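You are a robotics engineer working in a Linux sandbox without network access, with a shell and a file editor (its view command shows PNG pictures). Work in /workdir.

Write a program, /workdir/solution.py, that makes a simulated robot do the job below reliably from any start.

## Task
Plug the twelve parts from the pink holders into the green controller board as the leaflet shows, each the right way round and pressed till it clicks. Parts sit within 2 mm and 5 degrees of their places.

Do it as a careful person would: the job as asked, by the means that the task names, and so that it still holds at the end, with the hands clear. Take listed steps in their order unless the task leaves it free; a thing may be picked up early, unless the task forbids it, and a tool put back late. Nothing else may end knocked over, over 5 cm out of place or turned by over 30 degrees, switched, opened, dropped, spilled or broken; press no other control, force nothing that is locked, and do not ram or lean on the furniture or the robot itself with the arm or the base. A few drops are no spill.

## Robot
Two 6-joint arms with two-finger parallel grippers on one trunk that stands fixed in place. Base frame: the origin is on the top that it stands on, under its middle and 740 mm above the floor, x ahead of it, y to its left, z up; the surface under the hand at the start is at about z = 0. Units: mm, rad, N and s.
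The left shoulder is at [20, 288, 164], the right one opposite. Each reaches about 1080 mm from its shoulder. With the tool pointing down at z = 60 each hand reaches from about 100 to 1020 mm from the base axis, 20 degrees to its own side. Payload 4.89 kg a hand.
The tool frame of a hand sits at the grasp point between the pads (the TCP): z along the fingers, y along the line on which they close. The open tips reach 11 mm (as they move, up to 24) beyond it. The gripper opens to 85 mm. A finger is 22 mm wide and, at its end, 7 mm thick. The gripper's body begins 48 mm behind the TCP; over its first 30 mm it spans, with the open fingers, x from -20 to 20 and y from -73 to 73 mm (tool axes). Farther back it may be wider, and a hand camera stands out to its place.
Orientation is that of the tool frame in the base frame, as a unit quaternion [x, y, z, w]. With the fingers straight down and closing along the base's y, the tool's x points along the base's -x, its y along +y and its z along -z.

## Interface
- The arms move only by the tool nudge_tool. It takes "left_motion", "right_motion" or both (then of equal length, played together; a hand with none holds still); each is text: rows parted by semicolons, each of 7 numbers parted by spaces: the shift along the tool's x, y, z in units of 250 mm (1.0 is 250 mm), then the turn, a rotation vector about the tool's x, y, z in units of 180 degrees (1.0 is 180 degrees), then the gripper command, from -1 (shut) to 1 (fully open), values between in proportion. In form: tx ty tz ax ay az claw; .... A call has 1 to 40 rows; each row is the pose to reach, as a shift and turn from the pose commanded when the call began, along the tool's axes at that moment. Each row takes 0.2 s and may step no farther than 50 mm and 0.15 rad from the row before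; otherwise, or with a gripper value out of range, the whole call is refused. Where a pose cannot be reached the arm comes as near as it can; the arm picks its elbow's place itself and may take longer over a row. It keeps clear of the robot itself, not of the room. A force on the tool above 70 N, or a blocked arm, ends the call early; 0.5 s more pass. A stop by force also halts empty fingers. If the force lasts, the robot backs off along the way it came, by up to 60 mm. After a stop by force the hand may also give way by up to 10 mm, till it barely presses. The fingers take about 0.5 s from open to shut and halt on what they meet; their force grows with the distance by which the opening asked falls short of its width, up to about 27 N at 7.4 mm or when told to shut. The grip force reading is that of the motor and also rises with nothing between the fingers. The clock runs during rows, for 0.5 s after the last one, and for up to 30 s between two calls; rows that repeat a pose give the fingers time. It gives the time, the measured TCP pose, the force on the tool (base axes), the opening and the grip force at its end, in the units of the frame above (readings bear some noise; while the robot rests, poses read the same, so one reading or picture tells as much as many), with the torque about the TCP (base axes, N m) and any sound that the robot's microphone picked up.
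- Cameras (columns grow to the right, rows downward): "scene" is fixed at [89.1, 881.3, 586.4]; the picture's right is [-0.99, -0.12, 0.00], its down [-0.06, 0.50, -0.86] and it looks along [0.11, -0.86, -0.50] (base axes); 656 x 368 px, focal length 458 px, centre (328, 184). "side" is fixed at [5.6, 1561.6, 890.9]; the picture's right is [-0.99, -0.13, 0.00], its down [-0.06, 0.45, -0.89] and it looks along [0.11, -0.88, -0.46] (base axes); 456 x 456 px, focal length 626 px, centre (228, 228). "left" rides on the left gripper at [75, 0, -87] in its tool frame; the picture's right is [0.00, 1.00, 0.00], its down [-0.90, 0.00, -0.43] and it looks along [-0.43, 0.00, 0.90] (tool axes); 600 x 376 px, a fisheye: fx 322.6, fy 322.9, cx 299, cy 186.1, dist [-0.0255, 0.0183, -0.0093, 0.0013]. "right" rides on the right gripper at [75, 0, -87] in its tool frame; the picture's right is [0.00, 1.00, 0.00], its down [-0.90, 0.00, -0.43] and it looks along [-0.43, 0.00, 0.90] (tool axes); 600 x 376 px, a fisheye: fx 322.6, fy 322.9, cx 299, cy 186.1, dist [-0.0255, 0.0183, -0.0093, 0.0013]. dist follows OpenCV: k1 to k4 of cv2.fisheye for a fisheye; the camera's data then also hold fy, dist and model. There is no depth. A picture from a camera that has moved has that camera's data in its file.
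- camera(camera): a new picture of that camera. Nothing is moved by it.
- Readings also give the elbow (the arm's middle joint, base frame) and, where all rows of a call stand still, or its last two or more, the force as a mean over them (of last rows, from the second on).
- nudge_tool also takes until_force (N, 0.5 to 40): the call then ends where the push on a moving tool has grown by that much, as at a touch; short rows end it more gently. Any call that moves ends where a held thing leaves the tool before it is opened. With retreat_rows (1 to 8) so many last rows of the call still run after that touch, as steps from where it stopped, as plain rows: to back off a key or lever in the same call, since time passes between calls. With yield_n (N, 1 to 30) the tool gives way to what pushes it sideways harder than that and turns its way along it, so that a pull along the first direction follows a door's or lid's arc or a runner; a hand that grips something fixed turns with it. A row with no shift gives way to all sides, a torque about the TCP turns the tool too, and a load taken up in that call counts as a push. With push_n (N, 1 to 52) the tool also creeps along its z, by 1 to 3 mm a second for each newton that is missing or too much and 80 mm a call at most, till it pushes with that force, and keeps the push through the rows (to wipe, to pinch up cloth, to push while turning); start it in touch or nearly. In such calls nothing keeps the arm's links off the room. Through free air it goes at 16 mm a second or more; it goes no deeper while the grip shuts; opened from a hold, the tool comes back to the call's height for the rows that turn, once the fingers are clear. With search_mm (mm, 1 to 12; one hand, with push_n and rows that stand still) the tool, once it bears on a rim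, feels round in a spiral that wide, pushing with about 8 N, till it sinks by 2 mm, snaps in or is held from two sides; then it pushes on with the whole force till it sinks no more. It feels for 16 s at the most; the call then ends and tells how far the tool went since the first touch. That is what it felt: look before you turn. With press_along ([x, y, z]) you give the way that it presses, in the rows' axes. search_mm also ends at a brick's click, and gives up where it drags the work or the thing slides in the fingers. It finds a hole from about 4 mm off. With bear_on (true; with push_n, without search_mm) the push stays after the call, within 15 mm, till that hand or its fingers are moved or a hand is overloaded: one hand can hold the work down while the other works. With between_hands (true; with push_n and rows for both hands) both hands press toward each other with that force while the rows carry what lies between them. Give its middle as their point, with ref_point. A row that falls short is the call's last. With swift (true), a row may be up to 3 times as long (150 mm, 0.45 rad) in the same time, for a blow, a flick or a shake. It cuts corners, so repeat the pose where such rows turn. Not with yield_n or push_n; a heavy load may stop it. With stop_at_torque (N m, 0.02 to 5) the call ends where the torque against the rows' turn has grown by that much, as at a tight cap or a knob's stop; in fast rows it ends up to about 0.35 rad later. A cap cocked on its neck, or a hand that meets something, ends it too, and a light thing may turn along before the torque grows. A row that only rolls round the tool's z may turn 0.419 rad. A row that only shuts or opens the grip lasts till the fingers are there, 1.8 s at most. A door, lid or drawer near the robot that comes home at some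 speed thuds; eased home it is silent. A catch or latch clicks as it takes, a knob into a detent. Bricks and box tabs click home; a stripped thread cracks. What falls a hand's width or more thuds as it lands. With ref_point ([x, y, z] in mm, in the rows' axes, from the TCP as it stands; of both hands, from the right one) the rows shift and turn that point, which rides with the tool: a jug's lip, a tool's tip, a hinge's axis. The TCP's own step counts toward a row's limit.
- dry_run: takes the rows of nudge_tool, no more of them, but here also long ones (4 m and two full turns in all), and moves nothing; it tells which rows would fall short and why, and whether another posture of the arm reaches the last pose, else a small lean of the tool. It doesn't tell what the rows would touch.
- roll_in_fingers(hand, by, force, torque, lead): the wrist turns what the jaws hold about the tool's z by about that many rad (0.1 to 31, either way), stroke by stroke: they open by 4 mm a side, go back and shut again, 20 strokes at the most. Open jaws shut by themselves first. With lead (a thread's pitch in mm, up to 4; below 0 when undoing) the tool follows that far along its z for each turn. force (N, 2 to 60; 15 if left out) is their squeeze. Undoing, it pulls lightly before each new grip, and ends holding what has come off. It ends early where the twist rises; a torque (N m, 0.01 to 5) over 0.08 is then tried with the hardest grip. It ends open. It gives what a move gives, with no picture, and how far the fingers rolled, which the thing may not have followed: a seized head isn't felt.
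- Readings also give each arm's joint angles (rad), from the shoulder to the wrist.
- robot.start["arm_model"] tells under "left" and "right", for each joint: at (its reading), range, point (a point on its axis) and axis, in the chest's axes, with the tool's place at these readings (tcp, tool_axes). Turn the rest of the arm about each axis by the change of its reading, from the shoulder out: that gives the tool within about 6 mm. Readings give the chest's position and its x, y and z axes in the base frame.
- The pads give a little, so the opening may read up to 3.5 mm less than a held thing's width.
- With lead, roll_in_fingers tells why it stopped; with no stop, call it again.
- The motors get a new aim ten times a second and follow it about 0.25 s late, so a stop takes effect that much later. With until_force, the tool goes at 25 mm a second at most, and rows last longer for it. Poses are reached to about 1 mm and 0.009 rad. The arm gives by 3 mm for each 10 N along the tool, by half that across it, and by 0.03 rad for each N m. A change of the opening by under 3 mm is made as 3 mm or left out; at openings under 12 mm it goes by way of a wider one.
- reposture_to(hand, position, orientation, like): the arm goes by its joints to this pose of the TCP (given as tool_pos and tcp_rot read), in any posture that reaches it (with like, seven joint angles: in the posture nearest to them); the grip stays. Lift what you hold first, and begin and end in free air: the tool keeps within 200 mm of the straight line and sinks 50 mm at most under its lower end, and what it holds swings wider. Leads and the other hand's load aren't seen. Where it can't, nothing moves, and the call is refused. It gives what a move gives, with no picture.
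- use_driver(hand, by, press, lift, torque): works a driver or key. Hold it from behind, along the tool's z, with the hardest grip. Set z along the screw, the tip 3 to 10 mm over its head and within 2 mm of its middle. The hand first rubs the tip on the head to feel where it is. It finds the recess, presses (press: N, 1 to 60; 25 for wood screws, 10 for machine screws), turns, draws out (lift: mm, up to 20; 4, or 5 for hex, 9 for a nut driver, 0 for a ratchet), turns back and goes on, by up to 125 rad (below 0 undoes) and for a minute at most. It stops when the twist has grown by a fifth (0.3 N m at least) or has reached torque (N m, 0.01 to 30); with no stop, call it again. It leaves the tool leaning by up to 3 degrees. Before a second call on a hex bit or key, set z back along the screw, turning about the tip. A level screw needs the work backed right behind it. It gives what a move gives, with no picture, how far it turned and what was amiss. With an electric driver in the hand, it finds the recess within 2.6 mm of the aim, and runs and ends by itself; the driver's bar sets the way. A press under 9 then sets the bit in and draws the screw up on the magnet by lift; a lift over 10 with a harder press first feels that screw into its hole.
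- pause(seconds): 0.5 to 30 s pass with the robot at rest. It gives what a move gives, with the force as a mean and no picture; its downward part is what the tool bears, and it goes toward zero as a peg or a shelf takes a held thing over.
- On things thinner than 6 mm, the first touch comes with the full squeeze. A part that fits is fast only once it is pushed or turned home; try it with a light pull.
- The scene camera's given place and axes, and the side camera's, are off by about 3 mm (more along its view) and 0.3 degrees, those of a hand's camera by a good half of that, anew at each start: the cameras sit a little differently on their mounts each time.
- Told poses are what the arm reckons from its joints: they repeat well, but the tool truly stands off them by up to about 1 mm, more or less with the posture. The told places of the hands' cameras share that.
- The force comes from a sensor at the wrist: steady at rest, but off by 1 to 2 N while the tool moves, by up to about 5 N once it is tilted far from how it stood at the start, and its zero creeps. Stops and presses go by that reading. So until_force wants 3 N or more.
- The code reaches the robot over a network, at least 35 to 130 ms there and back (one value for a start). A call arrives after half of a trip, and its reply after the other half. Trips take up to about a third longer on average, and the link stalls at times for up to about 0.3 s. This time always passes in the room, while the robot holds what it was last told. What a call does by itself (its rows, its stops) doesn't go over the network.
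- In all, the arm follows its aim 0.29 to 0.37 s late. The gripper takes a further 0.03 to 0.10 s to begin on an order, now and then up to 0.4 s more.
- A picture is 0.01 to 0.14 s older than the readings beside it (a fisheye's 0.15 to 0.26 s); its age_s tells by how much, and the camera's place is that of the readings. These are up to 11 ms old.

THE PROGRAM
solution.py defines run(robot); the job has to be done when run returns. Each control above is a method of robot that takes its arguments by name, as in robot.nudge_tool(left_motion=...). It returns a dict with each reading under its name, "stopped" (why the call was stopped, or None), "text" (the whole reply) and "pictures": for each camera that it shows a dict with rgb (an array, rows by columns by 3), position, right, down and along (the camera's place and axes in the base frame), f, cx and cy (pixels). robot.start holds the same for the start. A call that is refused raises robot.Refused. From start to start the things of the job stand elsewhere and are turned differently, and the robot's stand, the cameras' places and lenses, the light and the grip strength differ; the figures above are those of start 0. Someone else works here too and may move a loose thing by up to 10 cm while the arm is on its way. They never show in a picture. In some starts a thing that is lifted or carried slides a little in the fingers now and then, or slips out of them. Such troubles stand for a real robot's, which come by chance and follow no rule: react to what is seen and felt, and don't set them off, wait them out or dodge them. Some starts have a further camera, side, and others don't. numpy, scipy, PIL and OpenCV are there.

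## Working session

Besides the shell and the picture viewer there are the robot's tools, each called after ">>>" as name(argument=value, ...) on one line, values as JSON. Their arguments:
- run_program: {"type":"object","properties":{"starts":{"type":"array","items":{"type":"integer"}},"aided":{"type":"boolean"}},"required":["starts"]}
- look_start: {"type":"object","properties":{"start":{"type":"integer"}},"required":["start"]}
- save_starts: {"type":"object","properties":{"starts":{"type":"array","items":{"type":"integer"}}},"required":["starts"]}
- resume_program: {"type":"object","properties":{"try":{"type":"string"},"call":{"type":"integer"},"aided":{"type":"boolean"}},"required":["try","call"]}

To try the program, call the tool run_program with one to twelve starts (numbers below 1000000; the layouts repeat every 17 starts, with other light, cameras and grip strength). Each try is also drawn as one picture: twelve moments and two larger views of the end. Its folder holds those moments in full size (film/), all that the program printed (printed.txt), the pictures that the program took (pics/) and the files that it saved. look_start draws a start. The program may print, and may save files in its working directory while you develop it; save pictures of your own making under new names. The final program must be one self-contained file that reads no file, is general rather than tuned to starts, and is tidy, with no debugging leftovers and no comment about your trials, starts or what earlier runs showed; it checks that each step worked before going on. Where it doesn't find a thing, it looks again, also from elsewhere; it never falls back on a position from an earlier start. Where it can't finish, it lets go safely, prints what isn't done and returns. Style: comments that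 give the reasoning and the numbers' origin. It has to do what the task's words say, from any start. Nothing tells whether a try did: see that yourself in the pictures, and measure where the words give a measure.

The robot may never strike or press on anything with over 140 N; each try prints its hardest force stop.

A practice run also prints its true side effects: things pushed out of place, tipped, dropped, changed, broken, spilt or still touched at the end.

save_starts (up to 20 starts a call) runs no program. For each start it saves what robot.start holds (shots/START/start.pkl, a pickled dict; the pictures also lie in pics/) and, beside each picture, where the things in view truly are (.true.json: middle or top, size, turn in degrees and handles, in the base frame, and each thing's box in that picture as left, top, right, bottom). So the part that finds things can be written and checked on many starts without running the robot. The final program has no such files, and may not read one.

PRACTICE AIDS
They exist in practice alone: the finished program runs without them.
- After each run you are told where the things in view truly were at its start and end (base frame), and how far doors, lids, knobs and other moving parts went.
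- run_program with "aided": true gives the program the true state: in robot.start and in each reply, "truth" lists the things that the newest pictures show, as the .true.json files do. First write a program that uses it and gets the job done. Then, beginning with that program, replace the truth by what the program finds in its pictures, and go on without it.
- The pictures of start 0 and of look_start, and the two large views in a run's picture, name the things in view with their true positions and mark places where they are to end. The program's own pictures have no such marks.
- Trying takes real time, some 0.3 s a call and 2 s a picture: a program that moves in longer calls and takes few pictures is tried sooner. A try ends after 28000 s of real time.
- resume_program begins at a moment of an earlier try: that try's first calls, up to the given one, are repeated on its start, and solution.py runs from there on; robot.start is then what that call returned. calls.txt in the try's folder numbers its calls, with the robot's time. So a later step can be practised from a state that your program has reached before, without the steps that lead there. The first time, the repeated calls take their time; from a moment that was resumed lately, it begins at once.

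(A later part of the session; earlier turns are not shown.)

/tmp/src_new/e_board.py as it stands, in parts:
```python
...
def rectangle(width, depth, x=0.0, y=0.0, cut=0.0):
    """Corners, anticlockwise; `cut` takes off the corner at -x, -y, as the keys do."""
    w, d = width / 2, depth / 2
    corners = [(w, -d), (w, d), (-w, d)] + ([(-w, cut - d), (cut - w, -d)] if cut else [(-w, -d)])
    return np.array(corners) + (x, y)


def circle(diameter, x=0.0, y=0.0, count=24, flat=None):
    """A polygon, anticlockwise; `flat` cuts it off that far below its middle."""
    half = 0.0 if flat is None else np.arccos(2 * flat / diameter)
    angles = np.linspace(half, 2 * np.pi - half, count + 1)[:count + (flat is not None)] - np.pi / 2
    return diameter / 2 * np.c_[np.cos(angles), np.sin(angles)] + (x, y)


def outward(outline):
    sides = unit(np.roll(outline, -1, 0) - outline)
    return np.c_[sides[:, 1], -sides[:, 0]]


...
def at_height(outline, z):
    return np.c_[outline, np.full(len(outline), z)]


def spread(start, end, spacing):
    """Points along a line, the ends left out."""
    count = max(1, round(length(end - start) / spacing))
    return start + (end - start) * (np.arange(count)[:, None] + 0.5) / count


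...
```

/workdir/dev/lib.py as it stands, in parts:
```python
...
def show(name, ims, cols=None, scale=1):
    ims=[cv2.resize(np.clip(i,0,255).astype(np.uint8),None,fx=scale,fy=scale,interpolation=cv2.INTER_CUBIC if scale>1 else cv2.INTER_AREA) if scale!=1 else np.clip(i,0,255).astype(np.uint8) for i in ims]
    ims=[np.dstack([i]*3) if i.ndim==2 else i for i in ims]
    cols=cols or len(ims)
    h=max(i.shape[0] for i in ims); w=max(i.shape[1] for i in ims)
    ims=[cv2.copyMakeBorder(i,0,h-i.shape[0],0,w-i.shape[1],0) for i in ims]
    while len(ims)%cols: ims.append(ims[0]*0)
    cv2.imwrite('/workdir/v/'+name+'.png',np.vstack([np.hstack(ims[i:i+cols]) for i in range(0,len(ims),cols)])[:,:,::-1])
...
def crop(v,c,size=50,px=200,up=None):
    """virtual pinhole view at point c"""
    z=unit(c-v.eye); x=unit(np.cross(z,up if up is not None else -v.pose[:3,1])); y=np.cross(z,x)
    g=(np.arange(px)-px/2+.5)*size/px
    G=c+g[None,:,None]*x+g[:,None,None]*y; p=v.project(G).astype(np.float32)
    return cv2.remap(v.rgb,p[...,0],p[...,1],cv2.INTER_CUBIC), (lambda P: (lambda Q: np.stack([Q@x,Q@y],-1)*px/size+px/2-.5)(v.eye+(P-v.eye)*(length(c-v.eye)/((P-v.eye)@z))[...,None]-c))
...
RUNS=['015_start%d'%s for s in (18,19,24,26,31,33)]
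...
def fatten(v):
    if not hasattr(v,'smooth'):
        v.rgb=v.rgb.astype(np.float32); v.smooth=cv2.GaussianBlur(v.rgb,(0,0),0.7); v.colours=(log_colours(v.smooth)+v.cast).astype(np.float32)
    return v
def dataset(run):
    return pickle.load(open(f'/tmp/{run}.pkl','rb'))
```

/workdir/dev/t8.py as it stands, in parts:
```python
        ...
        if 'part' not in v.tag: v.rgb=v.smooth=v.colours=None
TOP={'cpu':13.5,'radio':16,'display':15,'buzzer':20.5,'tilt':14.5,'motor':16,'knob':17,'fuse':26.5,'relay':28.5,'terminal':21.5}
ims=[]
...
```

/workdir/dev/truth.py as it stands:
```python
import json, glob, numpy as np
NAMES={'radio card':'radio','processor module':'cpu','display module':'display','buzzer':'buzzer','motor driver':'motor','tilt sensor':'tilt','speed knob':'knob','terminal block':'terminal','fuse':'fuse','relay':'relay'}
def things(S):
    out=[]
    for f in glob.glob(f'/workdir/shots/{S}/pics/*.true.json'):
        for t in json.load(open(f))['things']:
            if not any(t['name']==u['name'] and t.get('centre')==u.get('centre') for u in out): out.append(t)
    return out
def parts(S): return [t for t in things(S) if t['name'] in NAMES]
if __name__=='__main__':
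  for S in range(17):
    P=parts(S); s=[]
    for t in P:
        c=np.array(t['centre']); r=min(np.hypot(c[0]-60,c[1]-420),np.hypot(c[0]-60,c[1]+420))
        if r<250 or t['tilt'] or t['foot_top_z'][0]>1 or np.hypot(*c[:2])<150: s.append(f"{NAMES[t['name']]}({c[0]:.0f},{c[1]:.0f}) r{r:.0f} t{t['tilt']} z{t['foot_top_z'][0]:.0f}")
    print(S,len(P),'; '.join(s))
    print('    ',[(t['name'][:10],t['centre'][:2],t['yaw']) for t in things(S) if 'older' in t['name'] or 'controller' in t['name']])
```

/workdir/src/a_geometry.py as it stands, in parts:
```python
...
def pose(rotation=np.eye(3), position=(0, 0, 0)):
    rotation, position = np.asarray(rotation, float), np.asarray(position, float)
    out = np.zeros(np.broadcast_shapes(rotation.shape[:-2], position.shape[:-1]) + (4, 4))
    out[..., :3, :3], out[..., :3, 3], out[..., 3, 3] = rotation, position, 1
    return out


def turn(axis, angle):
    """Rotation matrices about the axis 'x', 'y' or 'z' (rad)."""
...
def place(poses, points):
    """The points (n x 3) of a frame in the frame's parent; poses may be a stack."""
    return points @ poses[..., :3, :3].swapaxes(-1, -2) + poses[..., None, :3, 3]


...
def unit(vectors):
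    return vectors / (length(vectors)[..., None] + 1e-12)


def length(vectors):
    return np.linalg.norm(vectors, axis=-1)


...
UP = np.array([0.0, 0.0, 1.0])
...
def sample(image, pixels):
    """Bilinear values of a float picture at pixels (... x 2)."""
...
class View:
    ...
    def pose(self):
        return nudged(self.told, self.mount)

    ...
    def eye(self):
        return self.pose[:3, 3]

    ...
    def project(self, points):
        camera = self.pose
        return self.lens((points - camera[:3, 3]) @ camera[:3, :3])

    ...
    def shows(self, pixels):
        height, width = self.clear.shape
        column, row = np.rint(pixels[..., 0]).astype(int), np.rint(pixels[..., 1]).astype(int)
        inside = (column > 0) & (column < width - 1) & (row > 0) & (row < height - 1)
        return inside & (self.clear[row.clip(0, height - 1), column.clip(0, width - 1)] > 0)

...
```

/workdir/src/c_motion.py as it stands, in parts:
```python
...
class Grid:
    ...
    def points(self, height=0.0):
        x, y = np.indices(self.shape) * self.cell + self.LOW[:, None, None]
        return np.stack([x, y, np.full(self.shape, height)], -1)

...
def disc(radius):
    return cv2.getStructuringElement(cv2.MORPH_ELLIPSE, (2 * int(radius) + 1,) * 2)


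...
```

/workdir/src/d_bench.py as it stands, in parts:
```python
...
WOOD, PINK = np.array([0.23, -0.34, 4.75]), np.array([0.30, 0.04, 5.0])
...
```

View /workdir/v/a.png

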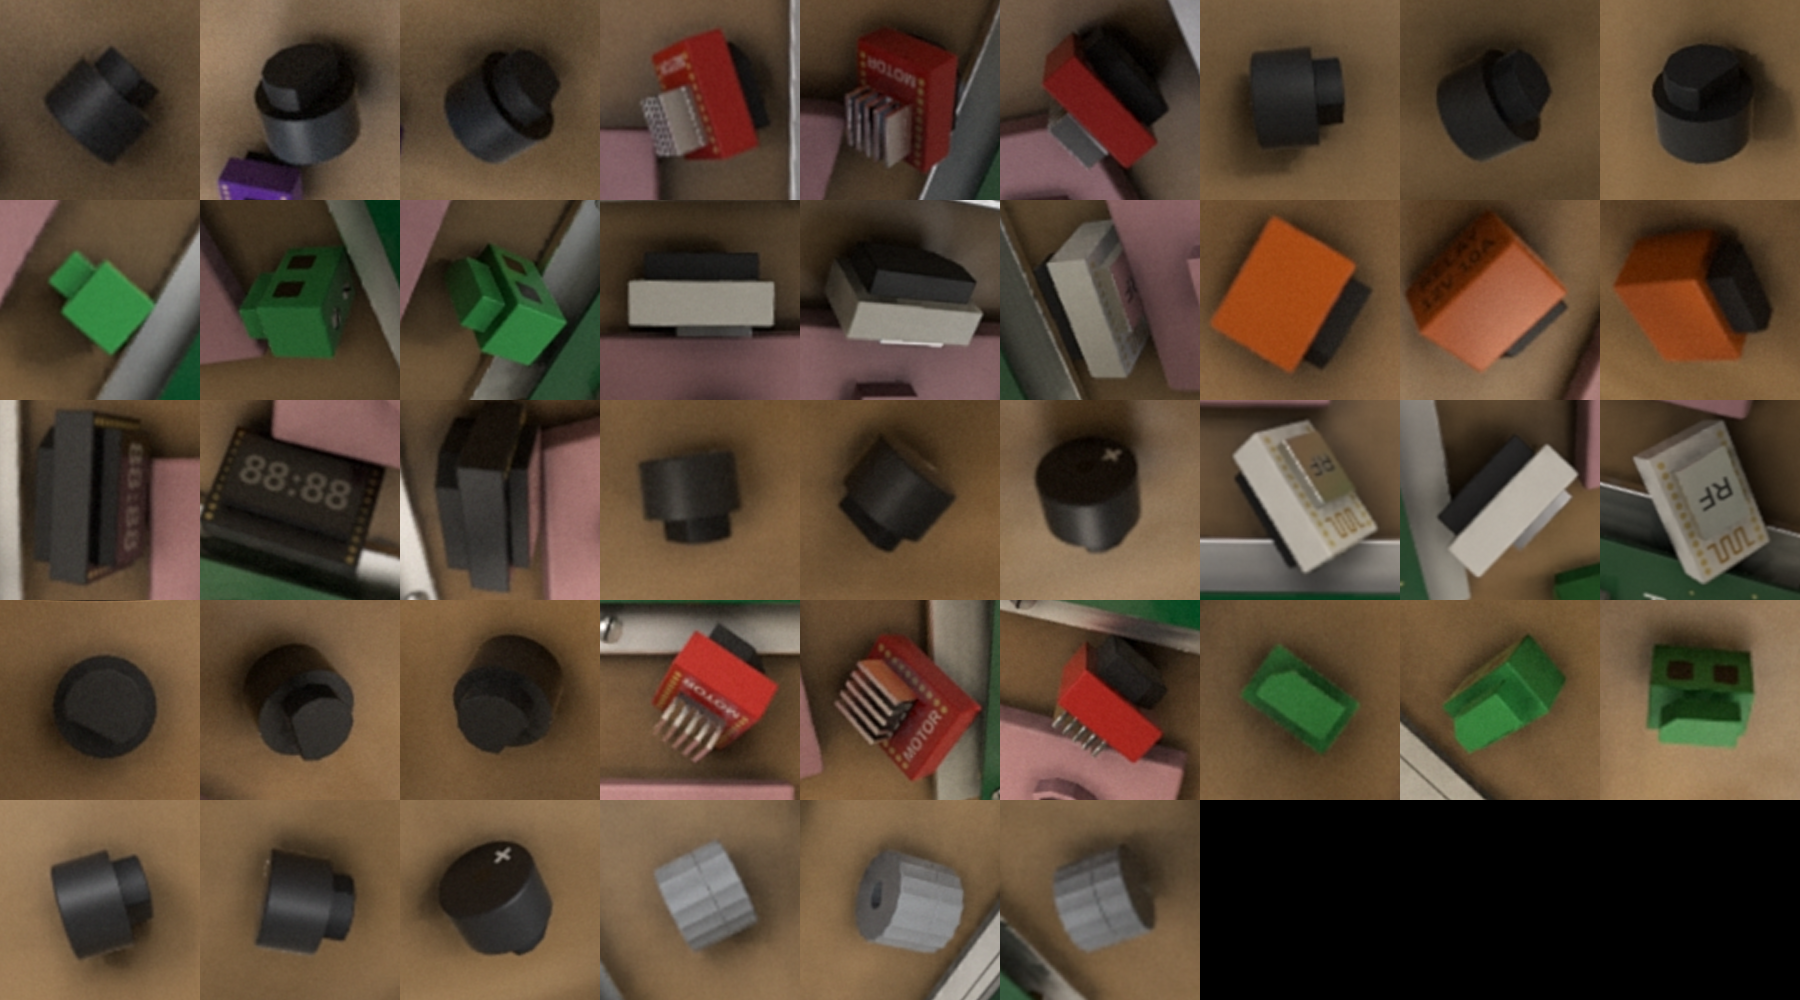

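```bash
cd /workdir; cat > src/f_parts.py <<'E'


# ---------------------------------------------------------------- the parts' shapes, and finding their poses

# What a face may be painted with. For the first three the pictures are asked; metal mirrors anything.
BODY, DARK, LIGHT, METAL = range(4)
PLUG_LENGTH = 7.0
# Directions to look from, evenly spread, about 6 degrees apart.
SIGHTS = np.array([(np.sqrt(1 - z * z) * np.cos(a), np.sqrt(1 - z * z) * np.sin(a), z)
                   for z, a in zip(np.linspace(-0.999, 0.999, 1200), np.arange(1200) * 2.39996)], np.float32)


def lettering(prints):
    """A part's top at 8 pixels per mm: 1 where it is lighter than its ground, -1 where darker.

    prints: (text, or None for a patch; x, y, width, height, shade).
    """
    image = np.zeros((400, 400), np.float32)
    for text, x, y, width, height, shade in prints:
        ink = np.full((1, 1), 255, np.uint8)
        if text:
            ink = cv2.putText(np.zeros((80, 500), np.uint8), text, (20, 60), cv2.FONT_HERSHEY_SIMPLEX, 2, 255, 8)
            left, top, columns, rows = cv2.boundingRect(ink)
            ink = ink[top:top + rows, left:left + columns]
        ink = cv2.resize(ink[::-1], (round(8 * width), round(8 * height)), interpolation=cv2.INTER_AREA) / 255
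        column, row = round(200 + 8 * x - 4 * width), round(200 + 8 * y - 4 * height)
        ground = image[row:row + ink.shape[0], column:column + ink.shape[1]]
        ground += ink * (shade - ground)
    return cv2.GaussianBlur(image, (0, 0), 3.5)


class Shape:
    """A part as upright prisms (outline, bottom, top, paint), the first of which is the body that is gripped.

    The origin is under its foot, and its axes are the board's once it is plugged in.
    """

    def __init__(self, colour, blocks, prints=(), turns=1):
        self.colour, self.blocks = np.array(colour), blocks
        self.turns = turns      # in how many ways round it fits its socket
        outline, self.bottom, self.top, _ = blocks[0]
        self.is_round = len(outline) > 4
        self.half = np.abs(outline).max(0)
        self.corners = [np.r_[at_height(outline, low), at_height(outline, high)] for outline, low, high, _ in blocks]
        self.hull = np.concatenate(self.corners)
        self.height = self.hull[:, 2].max()
        self.middle = UP * self.height / 2
        random = np.random.default_rng(0)
        faces, edges = (random.permutation(np.concatenate(rows)) for rows in zip(*map(self.sampled, blocks)))
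        faces = faces[~self.inside(faces[:, :3] + 0.02 * faces[:, 3:6])]
        edges = edges[~self.inside(edges[:, :3] + 0.02 * (edges[:, 3:6] + edges[:, 6:9]))]
        # In random order, so that the first so many are always spread over the whole part.
        self.points, normals, self.paints = faces[:1500, :3], faces[:1500, 3:6], faces[:1500, 6].astype(int)
        self.edge_points, self.tangents = edges[:, :3], edges[:, 9:]
        tops = faces[(faces[:, 5] > 0.5) & (faces[:, 2] > self.top - 0.01)]
        self.top_points, self.pattern = tops[:, :3], sample(lettering(prints), 8 * tops[:, :2] + 199.5)
        # For each direction to look from: how much of each point shows.
        self.face_weights = (SIGHTS @ normals.T).clip(0) * self.unhidden(self.points + 0.02 * normals)
        self.top_weights = (SIGHTS[:, 2:] - 0.2).clip(0) * self.unhidden(self.top_points + 0.02 * UP)
        one, two = SIGHTS @ edges[:, 3:6].T > 0, SIGHTS @ edges[:, 6:9].T > 0
        sharp = (edges[:, 3:6] * edges[:, 6:9]).sum(1) < 0.8
        self.edge_weights = (np.where(one != two, 1, 0.6 * (one & sharp)) * np.sqrt(1.001 - (SIGHTS @ self.tangents.T) ** 2)
                             * self.unhidden(self.edge_points + 0.02 * (edges[:, 3:6] + edges[:, 6:9])))
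        for name in ('face_weights', 'top_weights', 'edge_weights'):
            setattr(self, name, getattr(self, name).astype(np.float32))

    @staticmethod
    def sampled(block):
        """Rows for the faces (point, normal, paint) and for the edges (point, both faces' normals, tangent)."""
        outline, low, high, paint = block
        sides = at_height(outward(outline), 0)
        grid = np.mgrid[-20:20:0.7, -20:20:0.7].reshape(2, -1).T
        grid = grid[(grid @ sides[:, :2].T < (outline * sides[:, :2]).sum(1)).all(1)]
        faces = [(*point, z, 0, 0, sign, paint) for point in grid for z, sign in ((low, -1), (high, 1))]
        edges = []
        for start, end, normal, before in zip(outline, np.roll(outline, -1, 0), sides, np.roll(sides, 1, 0)):
            if high - low > 0.4:
                faces += [(*point, z, *normal, paint) for point in spread(start, end, 0.7)
                          for z in spread(np.array([low]), np.array([high]), 0.7)[:, 0]]
                edges += [(*start, z, *normal, *before, *UP) for z in spread(np.array([low]), np.array([high]), 1.4)[:, 0]]
            edges += [(*point, z, *normal, 0, 0, sign, *unit(end - start), 0) for point in spread(start, end, 1.4)
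                      for z, sign in ((high, 1), (low, -1))[:1 + (high - low > 0.9)]]
        return np.array(faces, np.float32), np.array(edges, np.float32)

    def planes(self):
        for outline, low, high, _ in self.blocks:
            sides = outward(outline)
            yield (np.r_[at_height(sides, 0), [UP, -UP]].astype(np.float32),
                   np.r_[(outline * sides).sum(1), high, -low].astype(np.float32))

    def inside(self, points):
        return np.any([(points @ normals.T < levels).all(1) for normals, levels in self.planes()], 0)

    def unhidden(self, points):
        """For each sight and point: whether the ray from the point misses all prisms."""
        free = np.ones((len(SIGHTS), len(points)), bool)
        for normals, levels in self.planes():
            enter, leave = np.zeros(free.shape, np.float32), np.full(free.shape, np.inf, np.float32)
            for normal, level in zip(normals, levels):
                rate = SIGHTS @ normal + 1e-9
                meet = np.outer(1 / rate, level - points.astype(np.float32) @ normal)
                enter[rate < 0] = np.maximum(enter[rate < 0], meet[rate < 0])
                leave[rate > 0] = np.minimum(leave[rate > 0], meet[rate > 0])
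            free &= enter >= leave
        return free


def make_shapes():
    """Sizes, prints and colours (as in log_colours) as measured in pictures."""
    def plug(kind, paint=DARK):
        return PLUGS[kind], 0, PLUG_LENGTH, paint

    def module(kind, width, depth, top):
        return [(rectangle(width, depth), PLUG_LENGTH, top, BODY), plug(kind)]

    def pads(width, depth):
        return [(None, x, 0, 1.4, depth - 4, 0.4) for x in (2 - width / 2, width / 2 - 2)]

    return {
        'radio': Shape((0.07, -0.12, 4.8), module('radio', 20, 32, 16.5) + [(rectangle(13, 17, 0, -3), 16.5, 19, METAL)],
                       [('RF', 0, -3, 8.5, 5, -1), (None, 0, 11, 11, 6, -0.4)]),
        'cpu': Shape((-0.3, 0.6, 4.0), module('cpu', 34, 30, 14.5) + [
            (rectangle(16, 16, -2, 2.5), 14.5, 14.8, METAL), (rectangle(14, 14, -2, 2.5), 14.8, 16, DARK),
            (rectangle(4.5, 9.5, 10.5, 4.5), 14.5, 16, METAL)],
                     pads(34, 30) + [('CPU', 0, -10.5, 17, 6, 1), (None, -2, 2.5, 16, 16, 0.7),
                                     (None, -2, 2.5, 14, 14, -0.4), (None, 10.5, 4.5, 4.5, 9.5, 0.7)]),
        'display': Shape((0.12, -0.15, 3.4), module('display', 38, 26, 15) + [(rectangle(31, 17, 0, 1.5), 15, 20, BODY)],
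                         pads(38, 26) + [('88:88', 0, 1.5, 27, 8, 1)]),
        'buzzer': Shape((0.12, -0.15, 3.5), [(circle(24), PLUG_LENGTH, 20.5, BODY), plug('buzzer', BODY)],
                        [('+', 0, 7, 5, 5, 1)]),
        'tilt': Shape((0.6, 0.8, 3.9), module('tilt', 22, 22, 14.5) + [(rectangle(6, 6, 0, 3), 14.5, 16, DARK)],
                      pads(22, 22) + [('TILT', 0, -7.5, 12, 4.5, 1), (None, 0, 3, 6, 6, -0.3)]),
        'knob': Shape((0.05, -0.03, 4.4), [(circle(21.6), 0, 17, BODY)], [(None, 0, 5.5, 2, 9.5, 1)]),
        'motor': Shape((1.3, -0.3, 3.9), module('motor', 22, 28, 16) + [(rectangle(13, 14, 0, 3), 16, 24, METAL)],
                       pads(22, 28) + [('MOTOR', 0, -10, 15, 3.5, 1), (None, 0, 3, 13, 14, 0.7)]),
        'fuse': Shape((0.28, -2.1, 4.0), [(rectangle(29, 9), PLUG_LENGTH, 27, BODY)]
                      + [(rectangle(7, 1.6, x), 0, PLUG_LENGTH, METAL) for x in (-8, 8)], turns=2),
        'relay': Shape((0.78, -1.25, 4.1), module('relay', 29, 17, 28.5),
                       [('RELAY', 0, 3, 19, 4.5, -1), ('12V 10A', 0, -3.3, 22, 4.5, -1)]),
        'terminal': Shape((-0.7, -0.75, 4.0), [(rectangle(24, 15), PLUG_LENGTH, 21.7, BODY), plug('terminal', BODY)]
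                          + [(circle(4.8, x, 1, 8), 21.7, 22, METAL) for x in (-5.5, 5.5)]
                          + [(rectangle(6, 0.1, x, -7.55), 10, 16, DARK) for x in (-5.5, 5.5)],
                          [(None, x, 1, 4.2, 4.2, 1) for x in (-5.5, 5.5)])}


SHAPES = make_shapes()


def likeness(colours, paint):
    """From -1 to 1: how well the colours go with a paint's."""
    hue, strength = colours[..., :2], length(paint[:2])
    if strength > 0.4:
        # Glare and deep shade both wash a hue out, but keep its direction.
        along = hue @ paint[:2] / strength
        aside = length(hue - along[..., None] * paint[:2] / strength)
        misfit = np.maximum(aside / (0.1 + 0.22 * along.clip(0)), (strength - along).clip(0) / (0.55 * strength))
    else:
        # Greys take on some of the wood's hue in its light, the more the darker they are.
        wood = hue @ WOOD[:2] / (WOOD[:2] @ WOOD[:2])
        aside = length(hue - wood.clip(-0.2, 1)[..., None] * WOOD[:2])
        brighter = colours[..., 2] - paint[2]
        misfit = np.maximum(aside / 0.16, (wood + 0.7 * brighter).clip(0) / 1.15 if paint[2] < 4 else
                            np.maximum(wood.clip(0) / 0.68, -brighter / 1.0))
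    return np.tanh(4 * (1 - misfit)).astype(np.float32)


class Window:
    """The piece of a view round a point, straightened, with what the search asks of it laid out as maps."""

    def __init__(self, view, shape, centre, half=45.0):
        self.shape, self.eye = shape, view.eye
        distance = length(centre - self.eye)
        self.native = view.focal[0] / distance      # pixels per mm
        self.scale = min(1.6 * self.native, 4.0)
        self.size = int(2 * half * self.scale)
        along = unit(centre - self.eye)
        right = unit(np.cross(view.pose[:3, 1], along))
        self.axes = np.array([right, np.cross(along, right), along])
        lens = np.diag([self.scale * distance] * 2 + [1]) + np.outer((self.size / 2, self.size / 2, 0), UP)
        self.projection = lens @ np.c_[self.axes, -self.axes @ self.eye]
        steps = (np.arange(self.size) + 0.5 - self.size / 2) / self.scale
        pixels = view.project(centre + steps[None, :, None] * self.axes[0] + steps[:, None, None] * self.axes[1])
        self.clear = view.shows(pixels).astype(np.float32)
        self.clear[[0, -1]] = self.clear[:, [0, -1]] = 0
        self.rgb, colours = sample(view.rgb, pixels), sample(view.colours, pixels)
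        self.paint = np.array([likeness(colours, shape.colour), likeness(colours, np.array([0.12, -0.15, 3.4])),
                               likeness(colours, np.array([0.07, -0.12, 4.8])), np.zeros_like(self.clear)])
        self.paint[DARK] = np.maximum(self.paint[DARK], self.paint[BODY] - 1.2) * 0.7
        self.paint[METAL] = np.maximum(self.paint[LIGHT], 0) * 0.5 - 0.1
        self.paint *= self.clear
        self.shade = colours[..., 2]
        self.blurred = {}

    def maps(self, blur):
        """Paints, edges (as strength times the doubled direction) and shade, blurred by so many mm."""
        if blur not in self.blurred:
            def soften(image, mm):
                return cv2.GaussianBlur(image, (0, 0), max(mm * self.scale, 0.3))

            logs = soften(np.log(self.rgb + 12), max(0.7 / self.native, 0.35 * blur))
            slopes = (cv2.Sobel(logs, -1, 1, 0) + 1j * cv2.Sobel(logs, -1, 0, 1)) * self.scale / self.native / 8
            doubled = (slopes ** 2).sum(-1)
            strength = np.sqrt(np.abs(doubled)).astype(np.float32)
            # Faint edges count nearly as much as strong ones, but not as much as a strong one right beside them.
            ridge = (strength ** 2 / (cv2.dilate(strength, disc(2 * self.scale / self.native)) ** 2 + 0.03 ** 2))
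            edges = -doubled / (np.abs(doubled) + 1e-9) * ridge * self.clear
            edges = (soften(edges.real, blur) + 1j * soften(edges.imag, blur)) * np.hypot(1, blur * self.native)
            self.blurred[blur] = (np.array([soften(layer, blur) for layer in self.paint]).ravel(),
                                  edges.astype(np.complex64).ravel(), soften(self.shade, blur).ravel())
        return self.blurred[blur]

    def scores(self, poses, blur, count):
        """For each pose of the part: how well colours, edges and prints agree, judged by `count` points each."""
        shape = self.shape
        paints, edges, shade = self.maps(blur)
        onto = (self.projection @ poses).astype(np.float32)
        towards = ((self.eye - place(poses, shape.middle[None])) @ poses[:, :3, :3])[:, 0]
        sight = (towards.astype(np.float32) @ SIGHTS.T).argmax(1)

        def cells(points):
            u, v, w = (onto[..., :3] @ points.T + onto[..., 3:]).swapaxes(0, 1)
            column, row = ((value / w).astype(np.int32).clip(0, self.size - 1) for value in (u, v))
            return row * self.size + column

        weights = shape.face_weights[sight, :count]
        colour = (weights * paints[cells(shape.points[:count]) + shape.paints[:count] * self.size ** 2]).mean(1) * 4
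        x, y = ((self.axes[:2] @ poses[:, :3, :3]).astype(np.float32) @ shape.tangents[:count].T).swapaxes(0, 1)
        found = edges[cells(shape.edge_points[:count])]
        along = (found.real * (x * x - y * y) + found.imag * 2 * x * y) / (x * x + y * y + 0.01)
        outline = (shape.edge_weights[sight, :count] * along).mean(1) / shape.edge_weights[::20].mean()
        prints = np.zeros(len(poses))
        if blur < 1 and shape.pattern.any():
            where = cells(shape.top_points[:2 * count])
            weights = shape.top_weights[sight, :2 * count] * self.clear.ravel()[where]
            share = weights.mean(1, keepdims=True) + 1e-6
            seen, wanted = (values - (weights * values).mean(1, keepdims=True) / share
                            for values in (shade[where], shape.pattern[:2 * count]))
            spreads = (weights * (seen ** 2 + 0.04 ** 2)).mean(1) * (weights * (wanted ** 2 + 0.05 ** 2)).mean(1)
            prints = (weights * seen * wanted).mean(1) / np.sqrt(spreads + 1e-9) * np.sqrt(share[:, 0])
        return np.stack([colour, outline, prints], -1)


def turned_about(middle, steps):
    """Poses that turn about a point by steps[..., 3:] and then shift by steps[..., :3]."""
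    rotations = Rotation.from_rotvec(steps[..., 3:].reshape(-1, 3)).as_matrix().reshape(steps.shape[:-1] + (3, 3))
    return pose(rotations, steps[..., :3] + middle - rotations @ middle)


class Search:
    """Looks for the pose of a part that explains several views best."""
    # Each stage: blur (mm), points, first and last size of the steps tried (mm), rounds.
    ROUGH, CLOSE, FINE = (2.0, 120, 3.0, 1.2, 5), (0.8, 250, 1.3, 0.5, 6), (0.2, 600, 0.5, 0.1, 12)

    def __init__(self, shape, views, centre, prior=None):
        self.shape, self.prior = shape, prior or self.on_bench
        self.windows = [Window(view, shape, centre) for view in views]
        self.random = np.random.default_rng(0)

    def on_bench(self, poses):
        """A loose part rests on the bench, or at most as high as the rims of the sockets."""
        lowest = place(poses, self.shape.hull)[..., 2].min(-1)
        return -0.02 * ((-1.5 - lowest).clip(0) + (lowest - RIM_TOP - 2).clip(0))

    def terms(self, poses, stage):
        return np.mean([np.concatenate([window.scores(chunk, *stage[:2]) for chunk in np.array_split(
            poses, 1 + len(poses) * stage[1] // 60000)]) for window in self.windows], 0)

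    def score(self, poses, stage):
        return self.terms(poses, stage) @ (0.6, 1, 0.6) + self.prior(poses)

    def improve(self, poses, stage, keep, freedom=np.ones(6)):
        """Tries random steps from each pose and follows the better ones; returns the best distinct poses."""
        sizes = freedom * np.r_[1, 1, 1, [1.3 / self.shape.half.max()] * 3]
        for size in np.geomspace(*stage[2:]):
            steps = self.random.normal(0, size, (len(poses), 10, 6)) * sizes
            steps = np.concatenate([steps, -steps], 1)
            tried = poses[:, None] @ turned_about(self.shape.middle, steps)
            ranks = (-self.score(tried.reshape(-1, 4, 4), stage)).reshape(len(poses), -1).argsort(1).argsort(1)
            weights = (np.log(5.5) - np.log(ranks + 1)).clip(0)
            poses = poses @ turned_about(self.shape.middle, (weights[..., None] * steps).sum(1) / weights.sum(1)[:, None])
        return self.distinct(poses, stage, keep)

    def distinct(self, poses, stage, keep):
        poses = poses[np.argsort(-self.score(poses, stage))]
        marks = place(poses, self.shape.middle + 10 * np.eye(3))
        if self.shape.is_round and stage is self.ROUGH:
            marks = marks[:, 2:]
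        kept, left = [], np.ones(len(poses), bool)
        while left.any() and len(kept) < keep:
            kept.append(left.argmax())
            left &= length(marks - marks[kept[-1]]).max(1) > 3
        return poses[kept]

    def anywhere(self, centre):
        """Poses that fit, the best first, for a part that lies in any way with its middle near the centre."""
        shape = self.shape
        cube = Rotation.create_group('O').as_matrix()
        level = (turn('z', np.arange(6) * np.pi / 12)[:, None] @ cube).reshape(-1, 3, 3)
        rotations = np.r_[np.tile(level, (4, 1, 1)), Rotation.random(1500, self.random).as_matrix()]
        poses = pose(rotations, centre - rotations @ shape.middle + self.random.normal(0, 2.5, (len(rotations), 3)))
        poses = self.improve(self.distinct(poses, self.ROUGH, 60), self.ROUGH, 16)
        poses = self.improve(poses, self.CLOSE, 3)
        # Turned over or round, a part has much the same outline; so these are tried on their own.
        if shape.is_round:
            cube = (turn('z', np.arange(18) * np.pi / 9)[:, None] @ turn('x', [0, np.pi])).reshape(-1, 3, 3)
        body = UP * (shape.bottom + shape.top) / 2
        others = (poses[:, None] @ pose(cube, body - cube @ body)).reshape(-1, 4, 4)
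        poses = self.improve(np.r_[poses, self.distinct(others, self.CLOSE, 20)], self.CLOSE, 5)
        return self.improve(poses, self.FINE, 5)
E
cat >> dev/lib.py <<'E'
def overlay(v,shape,T,c,size=52,px=200):
    im,pr=crop(v,c,size,px); im=im.clip(0,255).astype(np.uint8).copy()
    s=((v.eye-place(T,shape.middle[None])[0])@T[:3,:3]@SIGHTS.T).argmax()
    for p in pr(place(T,shape.edge_points[shape.edge_weights[s]>0])): cv2.circle(im,tuple(np.rint(p*4).astype(int)),2,(0,255,255),-1,cv2.LINE_AA,2)
    m=(shape.top_weights[s]>0)&(np.abs(shape.pattern)>.62)
    for p in pr(place(T,shape.top_points[m])).astype(int):
        if 0<=p.min() and p.max()<px: im[p[1],p[0]]=(255,0,255)
    return im
def describe(T): return np.degrees(np.arctan2(T[1,0],T[0,0])), np.degrees(np.arccos(T[2,2].clip(-1,1)))
E
cat > dev/t_fit.py <<'E'
import time; t0=time.time()
from lib import *
print('load',time.time()-t0)
rng=np.random.default_rng(int(os.environ.get('SEED',0))); only=os.environ.get('KIND'); out=[]
for r in sys.argv[1:]:
  ims=[]
  for kind,t,views in dataset(RUNS[int(r)])[0]:
    if only and kind not in only: continue
    views=[fatten(v) for v in views]; sh=SHAPES[kind]; t0=time.time(); c=np.array(t['centre'])+rng.normal(0,2.5,3)
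    s=Search(sh,views,c); P=s.anywhere(c); sc=s.score(P,s.FINE); T=P[0]; yaw,tilt=describe(T)
    dy=(yaw-t['yaw']+180/sh.turns)%(360/sh.turns)-180/sh.turns; dc=place(T,sh.middle[None])[0]-t['centre']
    bad=abs(tilt-t['tilt'])>4 or (abs(dy)>3 and t['tilt']<80) or length(dc)>2.5
    print(f"{r} {kind:8s} n{len(views)} tilt {t['tilt']:3.0f} {tilt-t['tilt']:5.1f} dyaw {dy:6.1f} {dc.round(1)} {s.terms(P[:1],s.FINE)[0]} {sc[:3]} {time.time()-t0:.1f}s",'BAD'*int(bad))
    ims+=[overlay(v,sh,T,np.array(t['centre'])) for v in (views*3)[:3]]
    out.append((int(r),kind,t['centre'],T))
  if ims: show('fit'+r,ims,9)
pickle.dump(out,open('/tmp/fits%s.pkl'%sys.argv[1],'wb'))
E
cd dev; export OMP_NUM_THREADS=1 OPENBLAS_NUM_THREADS=1; python t_fit.py 0 1 2 > /tmp/a.txt & python t_fit.py 3 4 5 > /tmp/b.txt; wait; cat /tmp/a.txt /tmp/b.txt
```

```text
load 2.2191355228424072
0 terminal n3 tilt   0   4.0 dyaw   -0.2 [-0.  -0.9  1.4] [0.39 0.41 0.28] [0.81 0.66 0.5 ] 0.7s 
0 relay    n1 tilt   0   5.9 dyaw   -0.2 [-1.8 -1.1  0.7] [0.57 0.54 0.7 ] [1.3  1.26 1.21] 0.3s BAD
0 knob     n3 tilt   0   2.6 dyaw   -1.4 [-0.3 -1.8  0.5] [0.88 0.48 0.42] [1.26 1.06 1.05] 0.7s 
0 display  n3 tilt  18   0.6 dyaw    0.0 [ 0.3 -1.6  0.2] [0.62 0.43 0.35] [1.02 0.85 0.67] 0.8s 
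0 motor    n3 tilt   0   0.9 dyaw    0.3 [ 0.7 -1.4  0.7] [0.38 0.44 0.41] [0.92 0.6  0.58] 0.8s 
0 buzzer   n3 tilt  91  -1.7 dyaw   -2.9 [ 0.6 -2.2  0.1] [0.75 0.45 0.  ] [0.9  0.9  0.88] 0.8s 
0 tilt     n3 tilt   0   1.5 dyaw   -1.4 [ 0.6 -0.2  2. ] [0.43 0.44 0.55] [1.02 0.77 0.71] 0.8s 
0 radio    n3 tilt  12   0.2 dyaw    0.6 [1.4 0.7 0.1] [0.7  0.5  0.07] [0.96 0.7  0.61] 0.8s 
0 motor    n3 tilt  63  -1.5 dyaw   -2.4 [ 0.6 -0.1  0.6] [0.59 0.4  0.28] [0.92 0.66 0.53] 0.8s 
0 cpu      n3 tilt   0   1.1 dyaw   -0.6 [0.8 1.  1.7] [0.37 0.65 0.61] [1.24 0.7  0.7 ] 0.9s 
0 terminal n3 tilt   0   2.8 dyaw   -0.3 [ 0.2  1.  -0.4] [0.64 0.44 0.33] [1.03 0.9  0.69] 0.8s 
0 fuse     n3 tilt   0   2.1 dyaw   -2.3 [0.6 1.  0.5] [0.54 0.42 0.  ] [0.74 0.74 0.73] 0.6s 
1 display  n3 tilt   0   1.2 dyaw   -0.0 [ 0.8 -0.3  0.1] [0.69 0.47 0.51] [1.19 1.04 0.72] 0.8s 
1 motor    n3 tilt   0   1.0 dyaw   -0.5 [-0.1 -0.9  0.6] [0.42 0.47 0.38] [0.95 0.82 0.59] 0.8s 
1 buzzer   n3 tilt  91   0.6 dyaw   -1.9 [ 0.5  0.2 -0.7] [0.81 0.36 0.  ] [0.85 0.83 0.83] 0.7s 
1 relay    n3 tilt   0   1.4 dyaw   -0.3 [-0.4  0.1  0.2] [0.47 0.47 0.5 ] [1.05 0.94 0.56] 0.7s 
1 terminal n3 tilt  90  -0.5 dyaw  -75.1 [-0.3 -0.8  0.4] [0.64 0.44 0.03] [0.85 0.67 0.62] 0.7s 
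1 knob     n3 tilt   0   1.0 dyaw    0.1 [-0.7 -0.3 -0.5] [0.93 0.5  0.54] [1.38 1.1  1.08] 0.7s 
1 radio    n3 tilt  90   0.8 dyaw  177.2 [-0.5 -1.3  0. ] [0.75 0.34 0.05] [0.82 0.73 0.51] 0.8s 
1 fuse     n3 tilt   0   2.6 dyaw    1.2 [-0.3 -0.3 -0.4] [0.67 0.43 0.  ] [0.83 0.79 0.77] 0.6s 
1 motor    n3 tilt   0   2.2 dyaw    0.4 [-0.4 -1.6 -0.2] [0.4  0.46 0.32] [0.89 0.61 0.58] 0.8s 
1 tilt     n1 tilt   0   2.7 dyaw    0.2 [ 0.1 -2.   2.9] [0.56 0.63 0.6 ] [1.33 1.27 0.97] 0.3s BAD
1 cpu      n2 tilt   0   1.0 dyaw   -0.3 [-0.  -0.6  1.7] [0.36 0.69 0.6 ] [1.27 0.78 0.65] 0.5s 
2 terminal n3 tilt   0   1.0 dyaw    0.5 [ 0.3  0.9 -1.4] [0.51 0.44 0.43] [1.01 0.83 0.65] 0.7s 
2 relay    n3 tilt  90  -2.2 dyaw   -0.9 [ 0.9  0.2 -1.4] [0.52 0.51 0.08] [0.87 0.83 0.53] 0.8s 
2 motor    n3 tilt   0   0.7 dyaw    0.8 [ 0.7  0.7 -0.1] [0.32 0.45 0.47] [0.92 0.65 0.6 ] 0.8s 
2 display  n3 tilt  63  -0.3 dyaw    0.3 [ 1.3  1.6 -0.3] [0.49 0.45 0.23] [0.88 0.87 0.72] 0.8s 
2 buzzer   n3 tilt  91  70.7 dyaw -108.9 [2.1 1.4 0.1] [0.68 0.35 0.  ] [0.76 0.73 0.69] 0.7s BAD
2 cpu      n3 tilt   0   1.6 dyaw   -0.1 [1.2 1.4 1.1] [0.44 0.68 0.61] [1.31 0.78 0.69] 0.8s 
2 knob     n3 tilt   0   1.9 dyaw   -2.5 [ 0.5  0.9 -1.1] [0.93 0.52 0.5 ] [1.38 1.15 1.13] 0.7s 
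2 tilt     n3 tilt   0   3.0 dyaw   -0.6 [ 1.1 -0.3  0.7] [0.41 0.53 0.58] [1.12 0.81 0.79] 0.7s 
2 fuse     n3 tilt   0   1.3 dyaw   -1.5 [ 1.5  0.4 -1.5] [0.51 0.49 0.  ] [0.78 0.75 0.74] 0.6s 
2 motor    n2 tilt   0   0.5 dyaw    0.7 [0.5 0.1 0.1] [0.18 0.49 0.52] [0.9  0.65 0.62] 0.5s 
2 terminal n2 tilt   0   1.0 dyaw    0.3 [ 0.7  0.5 -1. ] [0.52 0.49 0.25] [0.95 0.86 0.68] 0.5s 
2 radio    n3 tilt   0   0.7 dyaw    0.2 [ 0.3  0.5 -1.3] [0.71 0.56 0.2 ] [1.11 0.94 0.65] 0.9s 
load 2.0873870849609375
3 display  n3 tilt   0   3.6 dyaw    0.4 [-0.8  1.8  0. ] [0.6  0.45 0.44] [1.07 0.98 0.72] 0.8s 
3 relay    n3 tilt   0   0.3 dyaw   -0.0 [-0.5 -0.   1.6] [0.37 0.45 0.37] [0.9  0.83 0.56] 0.7s 
3 motor    n3 tilt   0   1.1 dyaw   -0.2 [0.  0.4 0.4] [0.42 0.52 0.5 ] [1.07 0.73 0.67] 0.8s 
3 knob     n3 tilt   0   0.5 dyaw   -0.2 [0.1 0.4 0.4] [0.95 0.58 0.51] [1.45 1.2  1.2 ] 0.8s 
3 buzzer   n3 tilt   0   1.7 dyaw    0.0 [1.3 0.9 0.8] [0.8  0.53 0.49] [1.31 1.02 0.92] 0.8s 
3 terminal n3 tilt   0   2.4 dyaw    0.0 [1.  1.2 0.3] [0.53 0.44 0.24] [0.91 0.82 0.67] 0.8s 
3 motor    n3 tilt   0   1.4 dyaw    0.5 [0.9 0.7 0.7] [0.52 0.51 0.47] [1.11 0.76 0.68] 0.8s 
3 tilt     n3 tilt   0   0.6 dyaw   -0.5 [0.7 0.9 2.6] [0.53 0.52 0.6 ] [1.2  0.84 0.82] 0.8s BAD
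3 radio    n3 tilt  52   0.1 dyaw   -0.9 [0.2 1.  0.9] [0.74 0.55 0.12] [1.07 0.92 0.68] 0.8s 
3 terminal n3 tilt   0   1.9 dyaw    0.9 [1.  1.1 0.4] [0.63 0.5  0.23] [1.02 0.86 0.71] 0.8s 
3 fuse     n3 tilt   0   1.0 dyaw   -0.4 [0.8 1.  1.4] [0.34 0.47 0.  ] [0.68 0.67 0.65] 0.6s 
3 cpu      n3 tilt   0   3.2 dyaw   -0.3 [ 0.5 -0.5  2.2] [0.53 0.59 0.55] [1.24 0.86 0.73] 0.7s 
4 motor    n3 tilt   0   2.1 dyaw    0.2 [ 1.1 -0.4 -0.1] [0.39 0.45 0.37] [0.9  0.64 0.51] 0.8s 
4 knob     n3 tilt   0   1.7 dyaw    0.7 [ 0.8 -0.9 -0.1] [0.79 0.42 0.61] [1.26 0.99 0.98] 0.7s 
4 relay    n3 tilt   0   1.6 dyaw   -0.8 [ 0.7 -0.7  0.6] [0.71 0.47 0.45] [1.16 1.07 0.66] 0.7s 
4 buzzer   n3 tilt 180  -2.7 dyaw   -4.0 [1.4 0.9 0.5] [0.61 0.55 0.  ] [0.92 0.89 0.85] 0.7s 
4 motor    n3 tilt  63   0.1 dyaw    0.6 [2.  1.  0.5] [0.44 0.38 0.16] [0.73 0.58 0.38] 0.7s 
4 display  n3 tilt   0   0.2 dyaw    0.5 [1.5 0.1 0.2] [0.58 0.48 0.46] [1.1  0.99 0.7 ] 0.7s 
4 radio    n3 tilt   0   1.4 dyaw   -0.4 [ 0.4  0.  -0.2] [0.6  0.61 0.12] [1.04 0.92 0.68] 0.7s 
4 terminal n3 tilt 180  -1.3 dyaw   -0.5 [ 0.3 -0.  -0.2] [0.45 0.58 0.  ] [0.85 0.77 0.67] 0.7s 
4 terminal n3 tilt   0   0.7 dyaw   -0.3 [-0.  -0.4 -0.1] [0.46 0.55 0.35] [1.03 0.82 0.61] 0.8s 
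4 tilt     n3 tilt   0   2.9 dyaw   -0.1 [ 0.9 -0.7  1.8] [0.37 0.49 0.52] [1.03 0.71 0.66] 0.7s 
4 cpu      n3 tilt   0   2.2 dyaw   -0.3 [0.7 0.4 2.3] [0.44 0.51 0.54] [1.1  0.67 0.62] 0.8s 
4 fuse     n3 tilt   0   1.8 dyaw    0.0 [-0.1  0.4 -0.1] [0.36 0.38 0.  ] [0.59 0.57 0.57] 0.6s 
5 motor    n3 tilt   0   0.6 dyaw    0.5 [ 1.9 -0.7  0.6] [0.36 0.42 0.4 ] [0.88 0.6  0.56] 0.7s 
5 buzzer   n3 tilt  91  78.8 dyaw -179.8 [ 1.2 -0.3  0.6] [0.65 0.35 0.  ] [0.73 0.72 0.72] 0.9s BAD
5 terminal n3 tilt   0   1.4 dyaw   -0.1 [ 1.6 -0.4 -0.1] [0.63 0.55 0.22] [1.06 0.92 0.73] 0.8s 
5 relay    n3 tilt   0   0.2 dyaw    0.3 [1.7 0.1 1. ] [0.7  0.56 0.57] [1.31 1.19 0.71] 0.8s 
5 knob     n3 tilt  90   2.4 dyaw   -1.5 [2.  0.1 0.7] [0.91 0.59 0.02] [1.15 1.14 1.14] 0.7s 
5 radio    n3 tilt   0   0.7 dyaw    0.2 [ 1.2 -0.   0. ] [0.7  0.56 0.19] [1.1  1.01 0.65] 0.8s 
5 display  n3 tilt   0   1.1 dyaw   -0.3 [0.8 0.4 0.5] [0.61 0.5  0.51] [1.17 0.95 0.7 ] 0.8s 
5 cpu      n3 tilt  28  -3.8 dyaw    0.3 [ 0.5 -0.2  1.5] [0.54 0.54 0.53] [1.19 0.7  0.67] 0.8s 
5 terminal n3 tilt   0   0.6 dyaw    1.4 [0.8 0.7 0.3] [0.53 0.44 0.3 ] [0.93 0.82 0.63] 0.8s 
5 tilt     n3 tilt   0   2.3 dyaw    0.1 [ 1.4 -0.1  1.9] [0.51 0.54 0.55] [1.18 0.87 0.82] 0.8s 
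5 motor    n2 tilt   0   0.2 dyaw    0.7 [ 1.1 -0.   0.4] [0.42 0.52 0.34] [0.97 0.76 0.56] 0.6s 
5 fuse     n3 tilt   0   1.0 dyaw   -0.6 [1.3 0.  0.2] [0.36 0.48 0.  ] [0.69 0.63 0.61] 0.6s 
```

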